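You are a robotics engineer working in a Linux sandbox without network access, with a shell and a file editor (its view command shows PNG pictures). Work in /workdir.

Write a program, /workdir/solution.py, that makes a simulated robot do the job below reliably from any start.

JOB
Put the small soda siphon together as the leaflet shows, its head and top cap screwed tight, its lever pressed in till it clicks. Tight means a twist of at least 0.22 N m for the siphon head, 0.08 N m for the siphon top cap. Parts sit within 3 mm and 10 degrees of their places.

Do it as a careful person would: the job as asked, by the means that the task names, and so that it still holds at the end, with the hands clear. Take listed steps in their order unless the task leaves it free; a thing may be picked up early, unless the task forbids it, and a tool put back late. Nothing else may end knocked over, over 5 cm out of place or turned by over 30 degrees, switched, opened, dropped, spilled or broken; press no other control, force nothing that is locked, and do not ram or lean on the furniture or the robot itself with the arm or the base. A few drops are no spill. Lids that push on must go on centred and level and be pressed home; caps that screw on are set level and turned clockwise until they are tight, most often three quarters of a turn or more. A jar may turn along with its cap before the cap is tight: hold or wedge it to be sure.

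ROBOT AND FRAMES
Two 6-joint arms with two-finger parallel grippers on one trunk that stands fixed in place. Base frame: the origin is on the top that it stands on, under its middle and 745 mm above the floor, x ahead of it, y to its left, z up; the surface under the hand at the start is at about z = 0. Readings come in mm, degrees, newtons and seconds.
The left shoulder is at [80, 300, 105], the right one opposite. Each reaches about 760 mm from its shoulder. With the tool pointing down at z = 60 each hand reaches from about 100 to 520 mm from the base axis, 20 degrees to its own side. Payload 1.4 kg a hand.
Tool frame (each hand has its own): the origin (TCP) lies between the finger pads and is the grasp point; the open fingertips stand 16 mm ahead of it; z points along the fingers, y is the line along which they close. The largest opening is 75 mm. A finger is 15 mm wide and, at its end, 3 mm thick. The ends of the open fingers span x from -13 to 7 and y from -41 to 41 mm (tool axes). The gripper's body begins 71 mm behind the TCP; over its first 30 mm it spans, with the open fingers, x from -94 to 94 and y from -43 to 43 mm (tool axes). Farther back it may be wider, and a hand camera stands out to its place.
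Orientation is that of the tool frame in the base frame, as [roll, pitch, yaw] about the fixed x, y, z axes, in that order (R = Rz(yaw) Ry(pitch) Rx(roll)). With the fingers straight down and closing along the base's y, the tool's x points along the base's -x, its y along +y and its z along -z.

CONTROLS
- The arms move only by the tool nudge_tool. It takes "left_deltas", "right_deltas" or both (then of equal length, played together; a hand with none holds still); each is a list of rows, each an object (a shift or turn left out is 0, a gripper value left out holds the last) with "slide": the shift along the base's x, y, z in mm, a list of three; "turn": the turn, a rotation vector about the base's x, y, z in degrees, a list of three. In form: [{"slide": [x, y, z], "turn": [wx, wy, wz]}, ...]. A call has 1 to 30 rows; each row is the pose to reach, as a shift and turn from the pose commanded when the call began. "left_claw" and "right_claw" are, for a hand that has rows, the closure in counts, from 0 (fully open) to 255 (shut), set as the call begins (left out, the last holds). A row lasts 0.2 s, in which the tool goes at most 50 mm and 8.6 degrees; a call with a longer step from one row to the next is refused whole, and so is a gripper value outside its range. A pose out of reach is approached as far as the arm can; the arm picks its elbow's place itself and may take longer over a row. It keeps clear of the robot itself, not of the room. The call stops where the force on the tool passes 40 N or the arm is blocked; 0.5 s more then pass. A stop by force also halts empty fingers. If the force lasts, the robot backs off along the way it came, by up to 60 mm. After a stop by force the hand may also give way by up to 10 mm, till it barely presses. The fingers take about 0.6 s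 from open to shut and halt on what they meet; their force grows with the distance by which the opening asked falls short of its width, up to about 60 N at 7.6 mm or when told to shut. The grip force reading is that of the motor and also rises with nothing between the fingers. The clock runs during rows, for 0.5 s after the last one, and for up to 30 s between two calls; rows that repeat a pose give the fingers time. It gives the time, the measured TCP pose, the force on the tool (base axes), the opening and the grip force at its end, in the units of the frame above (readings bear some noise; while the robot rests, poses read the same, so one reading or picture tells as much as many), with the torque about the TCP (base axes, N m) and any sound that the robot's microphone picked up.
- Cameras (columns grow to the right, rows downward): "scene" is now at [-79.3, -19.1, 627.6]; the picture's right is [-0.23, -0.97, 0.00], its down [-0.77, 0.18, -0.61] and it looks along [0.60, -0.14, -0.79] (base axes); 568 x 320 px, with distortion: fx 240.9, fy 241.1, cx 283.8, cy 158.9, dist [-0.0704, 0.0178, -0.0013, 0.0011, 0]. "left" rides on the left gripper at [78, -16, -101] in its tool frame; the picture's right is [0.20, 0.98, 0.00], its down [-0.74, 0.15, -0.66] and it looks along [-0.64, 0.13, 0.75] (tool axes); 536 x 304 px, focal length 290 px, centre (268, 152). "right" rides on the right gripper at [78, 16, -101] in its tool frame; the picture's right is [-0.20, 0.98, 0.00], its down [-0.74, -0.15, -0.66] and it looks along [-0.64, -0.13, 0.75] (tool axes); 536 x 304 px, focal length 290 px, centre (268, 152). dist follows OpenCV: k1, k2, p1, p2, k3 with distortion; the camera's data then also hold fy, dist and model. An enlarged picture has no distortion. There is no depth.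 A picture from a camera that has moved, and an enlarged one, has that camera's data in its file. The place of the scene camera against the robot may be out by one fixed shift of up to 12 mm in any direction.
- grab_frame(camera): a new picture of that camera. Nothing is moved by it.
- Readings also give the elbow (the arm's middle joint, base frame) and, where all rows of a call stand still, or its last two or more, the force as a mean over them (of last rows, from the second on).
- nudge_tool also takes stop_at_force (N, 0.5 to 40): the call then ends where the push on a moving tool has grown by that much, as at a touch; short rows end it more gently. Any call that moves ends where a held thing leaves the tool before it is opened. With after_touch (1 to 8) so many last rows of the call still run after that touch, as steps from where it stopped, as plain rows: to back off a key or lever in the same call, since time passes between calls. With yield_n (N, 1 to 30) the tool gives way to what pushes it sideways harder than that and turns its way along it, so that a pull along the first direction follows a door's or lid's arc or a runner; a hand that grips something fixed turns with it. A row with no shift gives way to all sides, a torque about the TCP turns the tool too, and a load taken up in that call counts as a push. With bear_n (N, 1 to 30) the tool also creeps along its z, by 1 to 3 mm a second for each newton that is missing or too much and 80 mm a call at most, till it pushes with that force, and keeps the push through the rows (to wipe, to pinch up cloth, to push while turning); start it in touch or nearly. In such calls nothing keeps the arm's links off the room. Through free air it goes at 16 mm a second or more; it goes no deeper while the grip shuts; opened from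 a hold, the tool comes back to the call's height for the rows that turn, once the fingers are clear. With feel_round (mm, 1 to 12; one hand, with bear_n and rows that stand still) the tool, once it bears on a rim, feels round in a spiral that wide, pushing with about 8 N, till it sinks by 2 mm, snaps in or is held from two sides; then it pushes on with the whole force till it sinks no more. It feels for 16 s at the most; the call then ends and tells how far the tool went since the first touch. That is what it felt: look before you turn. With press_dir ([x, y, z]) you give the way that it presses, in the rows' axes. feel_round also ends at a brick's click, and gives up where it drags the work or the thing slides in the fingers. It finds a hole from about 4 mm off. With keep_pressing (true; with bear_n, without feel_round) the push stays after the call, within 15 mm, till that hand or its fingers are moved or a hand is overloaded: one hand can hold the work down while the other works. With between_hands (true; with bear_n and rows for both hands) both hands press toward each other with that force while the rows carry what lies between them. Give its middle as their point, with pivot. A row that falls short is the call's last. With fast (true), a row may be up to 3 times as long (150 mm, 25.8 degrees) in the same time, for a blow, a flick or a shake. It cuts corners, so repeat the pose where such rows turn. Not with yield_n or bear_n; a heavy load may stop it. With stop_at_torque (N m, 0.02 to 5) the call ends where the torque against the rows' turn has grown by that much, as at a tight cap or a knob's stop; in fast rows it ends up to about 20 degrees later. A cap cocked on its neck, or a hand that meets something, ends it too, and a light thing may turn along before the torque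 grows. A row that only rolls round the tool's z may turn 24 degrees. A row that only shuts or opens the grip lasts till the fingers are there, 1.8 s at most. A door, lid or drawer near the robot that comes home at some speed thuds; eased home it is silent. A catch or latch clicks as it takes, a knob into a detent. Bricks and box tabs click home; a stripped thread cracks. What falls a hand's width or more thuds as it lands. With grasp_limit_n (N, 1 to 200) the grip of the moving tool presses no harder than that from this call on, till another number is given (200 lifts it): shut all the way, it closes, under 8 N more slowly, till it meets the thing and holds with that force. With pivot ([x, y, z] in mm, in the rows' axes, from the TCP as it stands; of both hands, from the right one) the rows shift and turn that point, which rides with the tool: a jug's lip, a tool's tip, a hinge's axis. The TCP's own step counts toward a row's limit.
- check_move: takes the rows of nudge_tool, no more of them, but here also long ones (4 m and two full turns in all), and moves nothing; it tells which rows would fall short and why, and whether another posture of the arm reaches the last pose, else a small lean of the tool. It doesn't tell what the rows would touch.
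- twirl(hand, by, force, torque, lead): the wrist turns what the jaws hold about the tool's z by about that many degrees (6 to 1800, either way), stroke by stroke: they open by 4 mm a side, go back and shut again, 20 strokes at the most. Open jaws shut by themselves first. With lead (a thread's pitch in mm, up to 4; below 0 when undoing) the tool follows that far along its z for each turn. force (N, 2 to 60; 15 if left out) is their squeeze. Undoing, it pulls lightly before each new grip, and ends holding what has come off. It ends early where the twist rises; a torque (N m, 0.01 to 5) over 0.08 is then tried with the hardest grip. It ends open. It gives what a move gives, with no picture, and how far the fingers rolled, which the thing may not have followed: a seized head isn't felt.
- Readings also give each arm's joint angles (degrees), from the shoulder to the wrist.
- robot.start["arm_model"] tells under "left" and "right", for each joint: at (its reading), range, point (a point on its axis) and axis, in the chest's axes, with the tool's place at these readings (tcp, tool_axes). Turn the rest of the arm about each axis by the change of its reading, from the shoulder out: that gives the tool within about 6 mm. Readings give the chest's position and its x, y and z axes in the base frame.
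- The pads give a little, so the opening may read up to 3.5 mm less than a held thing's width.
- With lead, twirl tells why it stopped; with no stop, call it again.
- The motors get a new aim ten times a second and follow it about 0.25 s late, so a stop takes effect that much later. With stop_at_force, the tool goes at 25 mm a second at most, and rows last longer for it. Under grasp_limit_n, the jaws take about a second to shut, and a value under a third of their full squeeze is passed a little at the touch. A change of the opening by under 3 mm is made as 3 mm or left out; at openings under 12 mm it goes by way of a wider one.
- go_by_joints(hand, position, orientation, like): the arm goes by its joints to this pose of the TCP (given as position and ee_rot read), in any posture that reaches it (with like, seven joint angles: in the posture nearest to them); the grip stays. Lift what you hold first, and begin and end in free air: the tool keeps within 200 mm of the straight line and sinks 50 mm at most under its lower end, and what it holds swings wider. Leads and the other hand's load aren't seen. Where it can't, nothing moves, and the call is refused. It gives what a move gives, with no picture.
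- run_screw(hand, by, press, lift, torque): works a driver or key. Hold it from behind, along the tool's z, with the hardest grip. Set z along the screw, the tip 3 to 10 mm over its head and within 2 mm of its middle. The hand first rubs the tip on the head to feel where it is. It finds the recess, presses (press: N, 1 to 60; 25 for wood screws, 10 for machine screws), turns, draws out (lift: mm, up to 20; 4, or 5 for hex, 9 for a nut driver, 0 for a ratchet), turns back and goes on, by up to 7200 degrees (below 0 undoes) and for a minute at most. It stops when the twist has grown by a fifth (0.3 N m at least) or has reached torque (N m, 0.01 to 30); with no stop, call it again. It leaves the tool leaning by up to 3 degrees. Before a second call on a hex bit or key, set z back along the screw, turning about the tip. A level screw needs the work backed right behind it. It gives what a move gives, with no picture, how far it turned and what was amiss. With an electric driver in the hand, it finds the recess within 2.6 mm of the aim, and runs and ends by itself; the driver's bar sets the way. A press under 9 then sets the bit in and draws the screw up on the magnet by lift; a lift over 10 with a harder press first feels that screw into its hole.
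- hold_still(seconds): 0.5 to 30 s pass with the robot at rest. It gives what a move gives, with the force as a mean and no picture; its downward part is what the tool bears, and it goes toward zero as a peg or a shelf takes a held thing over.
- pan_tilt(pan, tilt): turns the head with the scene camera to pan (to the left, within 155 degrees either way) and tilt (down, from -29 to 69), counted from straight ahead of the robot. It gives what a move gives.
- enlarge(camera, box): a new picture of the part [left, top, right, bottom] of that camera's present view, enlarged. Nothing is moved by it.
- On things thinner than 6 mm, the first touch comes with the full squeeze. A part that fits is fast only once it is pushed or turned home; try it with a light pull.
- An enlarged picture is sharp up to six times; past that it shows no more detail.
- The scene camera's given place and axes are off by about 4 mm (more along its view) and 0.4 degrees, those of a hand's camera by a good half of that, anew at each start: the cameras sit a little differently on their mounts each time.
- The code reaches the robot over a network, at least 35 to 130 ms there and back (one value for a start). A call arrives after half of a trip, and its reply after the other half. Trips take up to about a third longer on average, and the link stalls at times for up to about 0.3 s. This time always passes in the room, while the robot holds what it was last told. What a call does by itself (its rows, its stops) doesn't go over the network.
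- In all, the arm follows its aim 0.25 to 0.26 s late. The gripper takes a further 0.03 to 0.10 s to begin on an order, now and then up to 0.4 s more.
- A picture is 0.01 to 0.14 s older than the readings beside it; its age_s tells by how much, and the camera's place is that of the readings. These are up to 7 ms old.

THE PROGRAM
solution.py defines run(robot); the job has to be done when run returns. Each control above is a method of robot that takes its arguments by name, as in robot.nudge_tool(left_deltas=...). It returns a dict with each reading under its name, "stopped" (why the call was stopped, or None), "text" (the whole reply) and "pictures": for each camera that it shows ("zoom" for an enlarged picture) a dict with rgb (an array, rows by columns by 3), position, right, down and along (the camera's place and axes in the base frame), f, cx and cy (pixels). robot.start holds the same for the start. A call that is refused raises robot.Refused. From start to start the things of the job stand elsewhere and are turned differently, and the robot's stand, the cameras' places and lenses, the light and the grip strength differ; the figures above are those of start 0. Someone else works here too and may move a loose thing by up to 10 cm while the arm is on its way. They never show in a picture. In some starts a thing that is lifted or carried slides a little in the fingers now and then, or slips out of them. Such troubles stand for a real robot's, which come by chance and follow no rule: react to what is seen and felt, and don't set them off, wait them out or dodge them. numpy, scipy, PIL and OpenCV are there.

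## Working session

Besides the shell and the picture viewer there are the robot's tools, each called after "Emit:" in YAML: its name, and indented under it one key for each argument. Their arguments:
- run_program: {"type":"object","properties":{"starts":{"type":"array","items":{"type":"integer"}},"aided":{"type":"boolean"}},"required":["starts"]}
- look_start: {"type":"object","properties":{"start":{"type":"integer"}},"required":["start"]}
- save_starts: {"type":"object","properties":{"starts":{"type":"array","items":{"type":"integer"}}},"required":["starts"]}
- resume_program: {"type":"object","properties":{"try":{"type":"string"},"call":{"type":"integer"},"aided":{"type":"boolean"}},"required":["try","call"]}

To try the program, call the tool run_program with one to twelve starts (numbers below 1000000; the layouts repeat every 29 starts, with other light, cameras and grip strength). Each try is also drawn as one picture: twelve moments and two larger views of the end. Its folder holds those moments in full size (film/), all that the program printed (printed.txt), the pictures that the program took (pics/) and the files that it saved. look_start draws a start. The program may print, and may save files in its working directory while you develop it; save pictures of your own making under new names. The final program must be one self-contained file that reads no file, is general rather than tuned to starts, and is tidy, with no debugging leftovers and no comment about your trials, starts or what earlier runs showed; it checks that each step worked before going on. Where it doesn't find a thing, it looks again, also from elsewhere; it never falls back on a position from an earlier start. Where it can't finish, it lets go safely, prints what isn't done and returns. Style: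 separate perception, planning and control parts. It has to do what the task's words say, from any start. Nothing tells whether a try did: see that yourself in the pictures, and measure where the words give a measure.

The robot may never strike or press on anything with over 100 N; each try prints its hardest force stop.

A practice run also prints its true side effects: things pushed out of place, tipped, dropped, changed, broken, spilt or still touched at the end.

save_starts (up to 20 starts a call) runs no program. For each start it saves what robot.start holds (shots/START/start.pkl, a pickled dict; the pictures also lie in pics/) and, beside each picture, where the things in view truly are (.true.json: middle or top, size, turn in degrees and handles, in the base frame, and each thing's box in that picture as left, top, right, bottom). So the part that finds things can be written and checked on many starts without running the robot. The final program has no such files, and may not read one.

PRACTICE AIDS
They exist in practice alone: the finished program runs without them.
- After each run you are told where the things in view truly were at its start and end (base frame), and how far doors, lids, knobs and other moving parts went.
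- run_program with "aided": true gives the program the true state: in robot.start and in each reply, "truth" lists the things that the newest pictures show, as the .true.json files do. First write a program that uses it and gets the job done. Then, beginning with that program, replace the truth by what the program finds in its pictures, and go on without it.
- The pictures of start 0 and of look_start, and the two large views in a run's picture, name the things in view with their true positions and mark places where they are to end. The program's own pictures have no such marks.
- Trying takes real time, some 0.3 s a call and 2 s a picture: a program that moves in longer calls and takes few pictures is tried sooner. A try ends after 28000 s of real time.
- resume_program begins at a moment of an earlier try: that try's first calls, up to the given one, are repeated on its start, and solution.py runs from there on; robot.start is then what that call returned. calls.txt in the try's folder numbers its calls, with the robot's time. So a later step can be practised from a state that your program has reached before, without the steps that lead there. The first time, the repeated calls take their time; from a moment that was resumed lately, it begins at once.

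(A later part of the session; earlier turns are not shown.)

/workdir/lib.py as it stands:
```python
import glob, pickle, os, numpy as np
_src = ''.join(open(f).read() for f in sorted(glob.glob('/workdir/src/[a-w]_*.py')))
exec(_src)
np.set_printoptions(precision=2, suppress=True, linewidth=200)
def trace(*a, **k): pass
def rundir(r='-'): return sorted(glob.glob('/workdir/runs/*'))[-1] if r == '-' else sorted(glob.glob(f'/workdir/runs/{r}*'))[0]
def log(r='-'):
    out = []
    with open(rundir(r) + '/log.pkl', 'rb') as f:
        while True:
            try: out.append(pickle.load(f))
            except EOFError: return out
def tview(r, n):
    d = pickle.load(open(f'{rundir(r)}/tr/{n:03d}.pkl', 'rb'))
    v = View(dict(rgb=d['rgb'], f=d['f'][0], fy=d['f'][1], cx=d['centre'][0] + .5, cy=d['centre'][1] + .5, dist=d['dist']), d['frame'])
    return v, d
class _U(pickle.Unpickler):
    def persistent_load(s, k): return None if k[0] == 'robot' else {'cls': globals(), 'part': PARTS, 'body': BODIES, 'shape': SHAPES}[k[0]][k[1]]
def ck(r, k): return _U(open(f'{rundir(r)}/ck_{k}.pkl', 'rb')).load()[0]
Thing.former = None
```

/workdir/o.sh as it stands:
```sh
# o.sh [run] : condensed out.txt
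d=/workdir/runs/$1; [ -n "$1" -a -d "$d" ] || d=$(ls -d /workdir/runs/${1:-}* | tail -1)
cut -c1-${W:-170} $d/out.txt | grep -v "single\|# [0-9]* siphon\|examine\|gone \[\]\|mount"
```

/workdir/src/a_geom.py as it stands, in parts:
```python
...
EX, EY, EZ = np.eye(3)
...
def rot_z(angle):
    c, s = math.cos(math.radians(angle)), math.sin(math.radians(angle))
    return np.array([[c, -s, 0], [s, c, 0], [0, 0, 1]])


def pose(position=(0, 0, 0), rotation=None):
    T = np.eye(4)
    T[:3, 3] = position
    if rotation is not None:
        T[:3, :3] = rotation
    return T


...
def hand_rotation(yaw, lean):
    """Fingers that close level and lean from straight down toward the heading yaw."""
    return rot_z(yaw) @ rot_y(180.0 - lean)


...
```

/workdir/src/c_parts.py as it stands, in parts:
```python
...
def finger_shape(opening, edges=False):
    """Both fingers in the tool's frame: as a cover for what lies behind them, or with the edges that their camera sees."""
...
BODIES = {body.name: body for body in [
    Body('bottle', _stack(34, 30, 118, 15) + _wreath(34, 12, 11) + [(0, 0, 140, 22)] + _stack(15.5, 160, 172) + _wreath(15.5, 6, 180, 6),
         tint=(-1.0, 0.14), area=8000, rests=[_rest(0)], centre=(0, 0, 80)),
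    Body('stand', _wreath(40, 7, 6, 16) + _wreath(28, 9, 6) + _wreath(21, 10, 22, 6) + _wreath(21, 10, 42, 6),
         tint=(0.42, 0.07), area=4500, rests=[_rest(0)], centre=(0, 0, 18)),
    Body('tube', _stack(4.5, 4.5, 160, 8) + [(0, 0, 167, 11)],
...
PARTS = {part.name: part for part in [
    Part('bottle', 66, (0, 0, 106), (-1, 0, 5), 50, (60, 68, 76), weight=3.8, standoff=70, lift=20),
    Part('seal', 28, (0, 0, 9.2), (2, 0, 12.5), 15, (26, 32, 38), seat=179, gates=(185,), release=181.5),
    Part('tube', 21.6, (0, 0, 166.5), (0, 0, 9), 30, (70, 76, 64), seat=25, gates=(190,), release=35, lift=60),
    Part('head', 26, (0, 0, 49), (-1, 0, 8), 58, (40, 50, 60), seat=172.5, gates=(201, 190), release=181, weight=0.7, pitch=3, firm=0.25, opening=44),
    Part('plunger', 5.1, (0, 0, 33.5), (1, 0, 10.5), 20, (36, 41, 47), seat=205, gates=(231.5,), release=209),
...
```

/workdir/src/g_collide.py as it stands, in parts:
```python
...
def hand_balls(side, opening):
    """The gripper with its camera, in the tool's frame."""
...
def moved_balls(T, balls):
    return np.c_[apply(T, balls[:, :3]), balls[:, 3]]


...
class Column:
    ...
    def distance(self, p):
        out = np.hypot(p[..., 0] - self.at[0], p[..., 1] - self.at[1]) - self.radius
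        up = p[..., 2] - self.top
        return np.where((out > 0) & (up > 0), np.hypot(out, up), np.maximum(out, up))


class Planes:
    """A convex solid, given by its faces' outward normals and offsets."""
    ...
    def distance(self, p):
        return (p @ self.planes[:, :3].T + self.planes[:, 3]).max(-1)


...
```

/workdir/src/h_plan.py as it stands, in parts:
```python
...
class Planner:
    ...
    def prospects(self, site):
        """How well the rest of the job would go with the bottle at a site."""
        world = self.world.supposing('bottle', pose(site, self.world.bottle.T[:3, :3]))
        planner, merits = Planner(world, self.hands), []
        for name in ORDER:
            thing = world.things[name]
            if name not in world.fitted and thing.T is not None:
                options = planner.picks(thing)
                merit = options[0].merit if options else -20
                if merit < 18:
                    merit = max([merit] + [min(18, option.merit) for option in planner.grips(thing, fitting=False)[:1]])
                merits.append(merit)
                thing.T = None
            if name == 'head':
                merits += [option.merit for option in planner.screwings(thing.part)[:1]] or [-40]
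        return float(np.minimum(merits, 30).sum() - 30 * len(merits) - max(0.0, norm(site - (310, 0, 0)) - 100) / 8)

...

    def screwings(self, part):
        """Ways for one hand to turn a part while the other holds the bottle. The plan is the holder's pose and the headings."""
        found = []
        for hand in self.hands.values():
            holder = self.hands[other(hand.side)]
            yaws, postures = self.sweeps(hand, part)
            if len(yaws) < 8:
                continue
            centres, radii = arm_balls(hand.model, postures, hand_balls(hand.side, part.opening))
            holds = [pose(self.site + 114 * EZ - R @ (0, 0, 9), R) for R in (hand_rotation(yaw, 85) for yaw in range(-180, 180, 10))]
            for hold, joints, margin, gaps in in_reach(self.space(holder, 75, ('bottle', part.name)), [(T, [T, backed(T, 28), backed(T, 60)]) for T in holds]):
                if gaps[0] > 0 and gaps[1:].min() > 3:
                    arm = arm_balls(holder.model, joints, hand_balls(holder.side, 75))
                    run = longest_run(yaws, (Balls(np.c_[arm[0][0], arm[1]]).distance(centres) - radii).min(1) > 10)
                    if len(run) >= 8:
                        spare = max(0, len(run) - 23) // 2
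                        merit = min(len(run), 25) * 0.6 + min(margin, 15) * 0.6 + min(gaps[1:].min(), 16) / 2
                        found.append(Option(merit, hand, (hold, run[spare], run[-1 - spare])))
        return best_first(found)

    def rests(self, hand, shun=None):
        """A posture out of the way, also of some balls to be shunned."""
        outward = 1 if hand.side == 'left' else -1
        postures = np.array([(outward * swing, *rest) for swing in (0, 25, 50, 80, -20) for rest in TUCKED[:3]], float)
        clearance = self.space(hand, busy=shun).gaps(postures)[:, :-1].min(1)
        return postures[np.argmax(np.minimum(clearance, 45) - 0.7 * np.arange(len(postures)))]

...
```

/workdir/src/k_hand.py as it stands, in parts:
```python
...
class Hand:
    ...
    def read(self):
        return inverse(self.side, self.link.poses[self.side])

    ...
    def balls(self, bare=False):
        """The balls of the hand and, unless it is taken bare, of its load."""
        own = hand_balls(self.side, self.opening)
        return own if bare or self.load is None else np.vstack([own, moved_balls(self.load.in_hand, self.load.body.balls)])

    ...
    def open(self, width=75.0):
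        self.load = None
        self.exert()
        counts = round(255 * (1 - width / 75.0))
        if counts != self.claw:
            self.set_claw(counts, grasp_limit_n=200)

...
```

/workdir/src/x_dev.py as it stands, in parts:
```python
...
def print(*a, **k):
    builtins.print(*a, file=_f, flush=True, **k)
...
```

```bash
cd /workdir && grep -n "STOPPED" runs/078_start75/out.txt | cut -c1-420; W=200 sh o.sh 078_start75 | grep -B8 -A10 "STOPPED"; W=200 sh o.sh 078_start75 | sed -n '/STEP 2/,/STEP 3/p' | head -30; W=200 sh o.sh 078_start74 | sed -n '/STEP 1 /,/STEP 2/p' | head -40
```

```text
381:  STOPPED 651 left hand out of reach, approached as far as the arm can: row 4 (row 4: the arm would meet the robot's body; short by 6.0 mm and 3.0 degrees)
descend 227 foot [ -0.11  -0.13 227.69] t850.8 left p [217.08 -60.41 251.58] lag [-0.95 -0.45 -0.6 ] E [ 0.06 -0.35  0.19 -0.08] F [ 2.5 -7.1  7. ] M [ 0.08  0.04 -0.05] w 11.2 21.4 None {}
  # 177 seated spring 0.68 n172 [220.31 -66.67 223.05] axis [ 0.37 -1.04]
seated spring (array([-0.46,  0.04,  0.05]), array([ 0.37, -1.04]))
===== STEP 9 put the cap in place: call 641 clock 856.5 real 849 cpu 122
  # 178 sight cap 0.87 n170 [  68.42 -141.83    0.98] axis [0.1  0.48]
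approach cap left 5 merit 36 lean 44 [-84.63  17.94 113.52   4.36  23.62  25.  ]
  # 179 sight cap 0.74 n190 [  67.7  -140.93    0.88] axis [0.08 0.44]
  # 180 sight cap 0.66 n231 [  66.26 -141.72   -0.26] axis [0.09 0.07]
  STOPPED 651 left hand out of reach, approached as far as the arm can: row 4 (row 4: the arm would meet the robot's body; short by 6.0 mm and 3.0 degrees)
Trouble: the left hand was stopped: left hand out of reach, approached as far as the arm can: row 4 (row 4: the arm would meet the robot's body; short by 6.0 mm and 3.0 degrees)
  gone ['cap']
  # 184 sight cap 0.87 n145 [  68.47 -142.33   -0.22] axis [-0.03  0.21]
  # 185 sight cap 0.86 n198 [  68.36 -142.09   -0.02] axis [0.15 0.15]
approach cap left 5 merit 29 lean 44 [-84.79  17.47 113.99   4.19  23.58  24.86]
  # 186 sight cap 0.74 n192 [  69.23 -141.96    0.08] axis [0.1  0.29]
  # 187 sight cap 0.68 n231 [  67.15 -141.37   -0.26] axis [-0.06  0.35]
at grasp t890.8 left p [  70.99 -136.37   25.45] lag [-0.34 -0.32  1.87] E [ 0.06 -0.98 -1.29  0.11] F [0.5 0.2 1.1] M [ 0.03  0.01 -0.04] w 49.7 0.0 None {}
lifted t894.6 left p [  69.4  -135.75   43.81] lag [-1.06  0.45 -5.46] E [0.49 1.65 2.03 0.06] F [ 1.2 -5.5 -2.2] M [-0.1  -0.02 -0.01] w 33.1 18.7 None {}
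  # 188 inspect cap 0.59 n192 [  67.19 -140.32   20.71] axis [0.99 1.13]
===== STEP 2 put the seal in place: call 30 clock 41.4 real 49 cpu 8
  # 16 sight seal 0.88 n157 [142.33 148.14   1.11] axis [0.83 0.15]
approach seal right 73 merit 44 lean 26 [ 75.99  35.17  80.84  47.61 -22.74 -56.65]
  # 17 sight seal 0.86 n232 [142.64 150.3    1.62] axis [ 0.17 -0.86]
  # 18 sight seal 0.87 n246 [139.93 149.9   -0.63] axis [-0.18 -0.07]
at grasp t56.5 right p [144.67 145.53  20.74] lag [ 0.98 -0.22  2.94] E [-0.12  0.04 -1.06 -0.04] F [-2.1 -4.5 -1. ] M [-0.07  0.03  0.02] w 50.0 0.1 None {}
lifted t59.7 right p [144.05 143.38  40.16] lag [-1.36 -1.36 -4.78] E [ 0.23 -0.06  1.42 -0.  ] F [ 3.5  8.2 -0.2] M [-0.04  0.07  0.07] w 24.5 2.5 None {}
  # 19 inspect seal 0.33 n216 [142.46 144.94  22.96] axis [ 3.7  -0.74]
  # 20 inspect seal 0.35 n227 [143.64 143.49  23.89] axis [3.24 1.34]
Trouble: the seal has left the hand
  # 24 sight seal 0.82 n142 [121.59 112.57  11.17] axis [0.07 0.35]
  # 25 sight seal 0.81 n230 [123.34 116.62  10.48] axis [-0.15 -0.48]
approach seal right 510 merit -36 lean 48 [ 79.67   9.86 131.29 -11.58  -6.8   -6.5 ]
  # 26 sight seal 0.91 n223 [123.85 116.47  10.84] axis [ 0.16 -0.12]
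  # 27 sight seal 0.92 n224 [122.94 116.2   10.34] axis [ 0.11 -0.18]
at grasp t105.4 right p [123.76 108.86  14.81] lag [0.78 2.63 6.27] E [-0.37  1.51 -2.1   0.  ] F [-0.3 -0.5  1.7] M [-0.04 -0.07 -0.04] w 40.0 0.1 None {}
lifted t108.8 right p [124.46 107.84  36.12] lag [ 0.95 -1.95 -3.84] E [ 0.05 -0.83  0.87 -0.  ] F [-0.8  0.1 -2. ] M [ 0.1  -0.05 -0.04] w 24.1 1.4 None {}
  # 28 inspect seal 0.82 n196 [123.49 114.    31.85] axis [ 0.17 -0.43]
   in hand change [ 0.05 -0.05 -0.14] [ 0.57 -0.07 -0.97]
  # 29 inspect seal 0.89 n198 [283.65  75.01  50.43] axis [-28.7   49.59]
   in hand change [-0.03  0.26  0.19] [ 0.32  0.09 -0.45]
put down t118.5 right p [285.01  70.6   24.38] lag [-0.44  0.11 -0.31] E [ 0.02 -0.19  0.39 -0.03] F [-7.3 -3.3  0.9] M [-0.04 -0.09 -0.08] w 24.1 0.8 None {}
  # 30 sight seal 0.19 n221 [280.39  65.43  14.34] axis [-28.92  49.46]
Trouble: the seal is not where it was
  gone ['seal']
  # 33 sight seal 0.87 n136 [282.65  64.47  -1.36] axis [ 0.27 -0.05]
  # 34 sight seal 0.83 n226 [282.48  64.21  -1.43] axis [ 0.3  -0.04]
approach seal left 88 merit 46 lean 26 [-49.39  -0.75 129.69  19.89  -2.74  -5.77]
  # 35 sight seal 0.84 n243 [282.5   64.31   0.23] axis [0.01 0.01]
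  # 36 sight seal 0.83 n249 [282.31  65.08  -1.29] axis [0.01 0.01]
===== STEP 1 stand the bottle between the arms: call 30 clock 40.2 real 42 cpu 6
site [400. -80.   0.] [320.48 199.5   -0.  ]
approach bottle right 6 merit 38 lean 60 [63.9  23.24 98.31 -5.83  1.43 -1.07]
  # 17 sight bottle 0.66 n126 [319.66 200.86   1.34] axis [-0.1   0.81]
  # 18 sight bottle 0.59 n162 [320.25 199.01   1.17] axis [0.19 0.75]
at grasp t77.2 right p [316.42 195.81 108.4 ] lag [-1.41  0.27 -2.77] E [-0.05 -0.45  0.49 -0.01] F [-0.4 -0.4 -1.6] M [ 0.08  0.01 -0.03] w 75.0 0.1 None {}
lifted t82.1 right p [320.86 205.16 139.49] lag [ 3.97  9.8  12.69] E [-1.64 -3.19  4.25  0.  ] F [ 2.1  2.8 -1.9] M [-0.11  0.04  0.09] w 66.1 0.1 None {}
  # 19 inspect bottle 0.36 n140 [324.   205.03  21.04] axis [0.35 1.5 ]
  # 20 inspect bottle 0.31 n117 [307.15 173.62  18.86] axis [ 8.92 17.14]
Trouble: the bottle has left the hand
  # 24 sight bottle 0.78 n111 [316.73 197.33  -2.64] axis [ 0.47 -0.02]
site [400. -80.   0.] [315.21 198.41  -0.  ]
approach bottle right 6 merit 38 lean 60 [72.45 28.78 87.46  7.68 34.2  21.16]
  # 25 sight bottle 0.71 n128 [313.83 195.94  -0.99] axis [0.47 0.69]
  # 26 sight bottle 0.73 n160 [315.58 194.83   0.05] axis [0.7  0.38]
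at grasp t132.4 right p [312.75 195.12 108.27] lag [-1.97  0.81  1.57] E [ 1.16  0.64 -0.64  0.13] F [1.2 6.5 2.3] M [-0.06  0.06  0.  ] w 75.0 0.1 None {}
lifted t137.3 right p [311.6  196.39 120.45] lag [ 0.01  0.48 -7.67] E [-0.86 -0.99  5.1   0.04] F [-0.9 -6.  -6. ] M [ 0.09 -0.04  0.02] w 65.1 53.2 None {}
  # 27 inspect bottle 0.68 n138 [317.62 198.84  12.52] axis [-1.07 -0.17]
   in hand change [ 0.07 -1.6  -0.11] [-0.39 -0.16 -0.05]
  # 28 inspect bottle 0.72 n134 [400.07 -75.83  62.74] axis [-0.42 -0.05]
   in hand change [-0.15 -0.63  0.24] [ 1.23  0.26 -0.15]
put down t148.8 right p [396.72 -79.9  109.06] lag [-0.92  2.11  3.84] E [2.54 0.12 2.19 0.08] F [-3.2 -5.1 -4.6] M [ 0.06 -0.02  0.06] w 65.1 53.2 None {}
  # 29 sight bottle 0.72 n135 [394.47 -78.02  -0.29] axis [ 1.46 -0.07]
===== STEP 2 put the seal in place: call 91 clock 155.6 real 238 cpu 46
```

```bash
cd /workdir && cat > h1.py <<'E'
import lib,inspect,textwrap,re
from lib import *
src=open('src/h_plan.py').read()
body=src[src.index('    def screwings'):src.index('    def rests')]
# clearance spout-finger
sp=moved_balls(pose((0,0,172.5)),BODIES['head'].balls[-3:])
for z,d,lean in [(114,9,85),(108,9,85),(104,9,85),(104,10,85),(100,9,80),(100,9,85),(108,9,90)]:
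    R=hand_rotation(0,lean); T=pose(z*EZ-R@(0,0,d),R); fs=finger_shape(65)
    c=min(min(Planes(b.planes,T).distance(sp[:,:3]@rot_z(a).T).__sub__(4.65).min() for b in fs.solids) for a in range(0,360,2))
    print(z,d,lean,'clear',round(c,1),'lowest',(lambda b:(b[:,2]-b[:,3]).min().round(1))(moved_balls(T,hand_balls('left',75))))
for f in sorted(glob.glob('runs/07[68]*/ck_5.pkl')):
    r=f.split('/')[1]; m=ck(r,5); out=[]
    for z in (114,108,104,100):
        ns={}; exec(textwrap.dedent(body).replace('114',str(z)),lib.__dict__,ns)
        w=ns['screwings'](m.planner,PARTS['head']); out.append(f'{w[0].merit:.1f}/{w[0].plan[1]-w[0].plan[2]:.0f}' if w else '-')
    print(r,out)
E
python3 h1.py
```

```text
114 9 85 clear 2.9 lowest 20.9
108 9 85 clear 6.2 lowest 14.9
104 9 85 clear 8.0 lowest 10.9
104 10 85 clear 8.5 lowest 11.0
100 9 80 clear 4.1 lowest 18.3
100 9 85 clear 10.1 lowest 6.9
108 9 90 clear 12.0 lowest 4.0
076_start38 ['28.4/90', '28.4/90', '28.4/90', '28.4/90']
076_start41 ['29.0/95', '29.0/95', '29.0/95', '29.0/95']
076_start43 ['29.6/100', '29.6/100', '29.6/100', '29.6/100']
076_start48 ['29.0/95', '29.0/95', '29.0/95', '29.0/95']
076_start49 ['29.6/100', '29.6/100', '29.6/100', '29.6/100']
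076_start50 ['29.6/100', '29.6/100', '29.6/100', '29.6/100']
076_start51 ['29.0/95', '29.0/95', '29.0/95', '29.0/95']
076_start53 ['29.6/100', '29.6/100', '29.6/100', '29.6/100']
076_start55 ['26.4/90', '25.3/90', '24.7/95', '24.6/90']
076_start58 ['29.0/95', '29.0/95', '29.0/95', '29.0/95']
076_start59 ['29.6/100', '29.6/100', '29.6/100', '29.6/100']
076_start60 ['28.4/90', '28.4/90', '28.4/90', '28.4/90']
078_start74 ['29.6/100', '29.6/100', '29.6/100', '29.6/100']
078_start75 ['28.4/90', '28.4/90', '28.4/90', '28.4/90']
078_start76 ['29.6/100', '29.6/100', '29.6/100', '29.6/100']
078_start77 ['29.0/95', '29.0/95', '29.0/95', '29.0/95']
078_start78 ['29.6/100', '29.6/100', '29.6/100', '29.6/100']
078_start79 ['29.6/100', '29.6/100', '29.6/100', '29.6/100']
078_start80 ['29.0/95', '29.0/95', '29.0/95', '29.0/95']
078_start82 ['29.6/100', '29.6/100', '29.6/100', '29.6/100']
078_start83 ['29.6/100', '29.6/100', '29.6/100', '29.6/100']
078_start84 ['28.7/95', '26.5/95', '25.5/90', '25.5/90']
078_start86 ['29.0/95', '29.0/95', '29.0/95', '29.0/95']
078_start87 ['29.0/95', '29.0/95', '29.0/95', '29.0/95']
```

```bash
cd /workdir && : > exp.py && wc -l src/*.py && cat ed.py && cat src/a_geom.py
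```

```text
   199 src/a_geom.py
   191 src/b_shapes.py
   157 src/c_parts.py
   276 src/d_vision.py
   113 src/e_calib.py
   168 src/f_scene.py
   235 src/f_sight.py
   176 src/f_survey.py
   205 src/g_collide.py
   402 src/h_plan.py
   246 src/k_hand.py
   278 src/m_moves.py
   252 src/n_siphon.py
   310 src/p_job.py
    87 src/x_dev.py
  3295 total
def sub(f, a, b, n=1):
    p = '/workdir/src/' + f + '.py'; s = open(p).read()
    assert s.count(a) >= 1 and (n == 0 or s.count(a) == n), (f, a[:60], s.count(a))
    open(p, 'w').write(s.replace(a, b))
def cut(f, a, b, new):
    """replace from the start of a up to (not including) b; b=None: to the end"""
    p = '/workdir/src/' + f + '.py'; s = open(p).read()
    assert s.count(a) == 1, (f, a[:60], s.count(a))
    i = s.index(a); j = len(s) if b is None else s.index(b, i + 1)
    open(p, 'w').write(s[:i] + new + s[j:])
import collections
import contextlib
import copy
import functools
import itertools
import math

import cv2
import numpy as np
from scipy import ndimage
from scipy.spatial.transform import Rotation

# =====================================================================================
# Geometry: poses are 4 x 4 matrices, lengths are millimetres, angles are degrees
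# =====================================================================================

SIDES = ('left', 'right')
EX, EY, EZ = np.eye(3)


def other(side):
    return 'right' if side == 'left' else 'left'


def unit(v):
    v = np.asarray(v, float)
    return v / max(np.linalg.norm(v), 1e-12)


def norm(v):
    return float(np.linalg.norm(v))


def wrap(angle):
    return (angle + 180.0) % 360.0 - 180.0


def cross(a, b):
    return np.array([a[1] * b[2] - a[2] * b[1], a[2] * b[0] - a[0] * b[2], a[0] * b[1] - a[1] * b[0]])


def rot(vector):
    """The rotation matrix of a rotation vector."""
    return cv2.Rodrigues(np.radians(np.asarray(vector, float)))[0]


def rotvec(matrix):
    return Rotation.from_matrix(matrix[:3, :3]).as_rotvec(degrees=True)


def rot_x(angle):
    c, s = math.cos(math.radians(angle)), math.sin(math.radians(angle))
    return np.array([[1, 0, 0], [0, c, -s], [0, s, c]])


def rot_y(angle):
    c, s = math.cos(math.radians(angle)), math.sin(math.radians(angle))
    return np.array([[c, 0, s], [0, 1, 0], [-s, 0, c]])


def rot_z(angle):
    c, s = math.cos(math.radians(angle)), math.sin(math.radians(angle))
    return np.array([[c, -s, 0], [s, c, 0], [0, 0, 1]])


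def pose(position=(0, 0, 0), rotation=None):
    T = np.eye(4)
    T[:3, 3] = position
    if rotation is not None:
        T[:3, :3] = rotation
    return T


def inv(T):
    return pose(-T[:3, :3].T @ T[:3, 3], T[:3, :3].T)


def apply(T, points):
    return np.asarray(points, float) @ T[:3, :3].T + T[:3, 3]


def shifted(T, by):
    return pose(T[:3, 3] + by, T[:3, :3])


def turned(T, rotation, about):
    """T turned by a rotation matrix about a point."""
    return pose(about + rotation @ (T[:3, 3] - about), rotation @ T[:3, :3])


def angle_between(a, b):
    return math.degrees(math.atan2(norm(cross(a, b)), float(np.dot(a, b))))


def align(a, b):
    """The smallest rotation that takes direction a to direction b."""
    axis = cross(unit(a), unit(b))
    if norm(axis) < 1e-9:
        if np.dot(a, b) > 0:
            return np.eye(3)
        axis = cross(a, EX if abs(unit(a)[0]) < 0.9 else EY)
    return rot(unit(axis) * angle_between(a, b))


def heading(v):
    return math.degrees(math.atan2(v[1], v[0]))


def direction(angle):
    return np.array([math.cos(math.radians(angle)), math.sin(math.radians(angle)), 0.0])


def gap(A, B):
    """Distance and angle between two poses."""
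    cosine = (np.trace(A[:3, :3].T @ B[:3, :3]) - 1) / 2
    return norm(A[:3, 3] - B[:3, 3]), math.degrees(math.acos(min(1.0, max(-1.0, cosine))))


def blend(A, B, t):
    turn = rotvec(B[:3, :3] @ A[:3, :3].T)
    return pose(A[:3, 3] + t * (B[:3, 3] - A[:3, 3]), rot(turn * t) @ A[:3, :3])


def hand_rotation(yaw, lean):
    """Fingers that close level and lean from straight down toward the heading yaw."""
    return rot_z(yaw) @ rot_y(180.0 - lean)


# =====================================================================================
# Kinematics: joints are (swing, shoulder, elbow, wrist pitch, wrist yaw, roll)
# =====================================================================================

ARM_BASE = {'left': np.array([60.0, 300.0, 105.0]), 'right': np.array([60.0, -300.0, 105.0])}
SHOULDER_OUT, UPPER_ARM, WRIST_LINK = 20.0, 264.0, 74.0
FOREARM, FOREARM_BEND = math.hypot(60, 245), math.degrees(math.atan2(60, 245))
WRIST_TO_TCP = np.array([44.0, 0.0, 166.3])
JOINT_LOW = {side: np.array([swing, -88.0, 2.0, -88.0, -88.0, -118.0]) for side, swing in zip(SIDES, (-173.0, -148.0))}
JOINT_HIGH = {side: np.array([swing, 118.0, 175.0, 88.0, 88.0, 118.0]) for side, swing in zip(SIDES, (148.0, 173.0))}
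JOINT_SPRING = np.radians([80.0, 80.0, 80.0, 10.0, 10.0, 10.0])
JOINT_FRICTION = np.array([0.3, 0.45, 0.45, 0.05, 0.04, 0.04])


def joint_frames(side, q):
    """Frames at the shoulder, the elbow, the wrist's pitch joint, the wrist's middle and the TCP."""
    swing = rot_z(q[0])
    shoulder = pose(ARM_BASE[side] + swing[:, 0] * SHOULDER_OUT, swing @ rot_y(q[1]))
    elbow = pose(apply(shoulder, (0, 0, UPPER_ARM)), swing @ rot_y(q[1] + q[2]))
    pitch = pose(apply(elbow, (-60, 0, 245)), swing @ rot_y(q[1] + q[2] + q[3]))
    wrist = pose(apply(pitch, (0, 0, WRIST_LINK)), pitch[:3, :3] @ rot_x(q[4]))
    tool = wrist[:3, :3] @ rot_z(q[5])
    return shoulder, elbow, pitch, wrist, pose(wrist[:3, 3] + tool @ WRIST_TO_TCP, tool)


def forward(side, q):
    return joint_frames(side, q)[-1]


def inverse(side, T):
    """The joint angles that reach a TCP pose, whatever their limits; None where the arm is too short."""
    w = T[:3, 3] - T[:3, :3] @ WRIST_TO_TCP - ARM_BASE[side]
    swing = heading(w)
    R = rot_z(-swing) @ T[:3, :3]
    yaw = math.degrees(math.asin(max(-1.0, min(1.0, -R[1, 2]))))
    pitch = math.degrees(math.atan2(R[0, 2], R[2, 2]))
    pitch += 360.0 if pitch < -60 else 0.0
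    roll = math.degrees(math.atan2(R[1, 0], R[1, 1]))
    out = math.hypot(w[0], w[1]) - SHOULDER_OUT - WRIST_LINK * math.sin(math.radians(pitch))
    up = w[2] - WRIST_LINK * math.cos(math.radians(pitch))
    cosine = (out * out + up * up - UPPER_ARM ** 2 - FOREARM ** 2) / (2 * UPPER_ARM * FOREARM)
    if abs(cosine) > 1:
        return None
    bend = math.acos(cosine)
    shoulder = math.degrees(math.atan2(out, up) - math.atan2(FOREARM * math.sin(bend), UPPER_ARM + FOREARM * cosine))
    elbow = math.degrees(bend) + FOREARM_BEND
    return np.array([swing, shoulder, elbow, pitch - shoulder - elbow, yaw, roll])


def levers(side, q, point):
    """Each joint's torque (N m) for a unit force (N) at a point of the tool's frame and for a unit torque, along x, y and z."""
    shoulder, elbow, pitch, wrist, tool = joint_frames(side, q)
    axes = np.array([EZ, shoulder[:3, 1], elbow[:3, 1], pitch[:3, 1], wrist[:3, 0], wrist[:3, 2]])
    centres = np.array([ARM_BASE[side]] + [F[:3, 3] for F in (shoulder, elbow, pitch, wrist, wrist)])
    return np.c_[np.cross(axes, apply(tool, point) - centres) / 1000, axes]


def joint_margin(side, q):
    """How far the nearest joint is from its limit, or the elbow from a straight arm."""
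    if q is None:
        return -180.0
    return float(min(np.min(q - JOINT_LOW[side]), np.min(JOINT_HIGH[side] - q), q[2] - FOREARM_BEND - 12.0))


def outreach(side, q):
    """How far the TCP is from the axis about which the arm swings."""
    return norm((forward(side, q)[:3, 3] - ARM_BASE[side])[:2])


def read_pose(side, reply):
    return pose(reply[side + '_position'], Rotation.from_euler('xyz', reply[side + '_ee_rot'], degrees=True).as_matrix())
```

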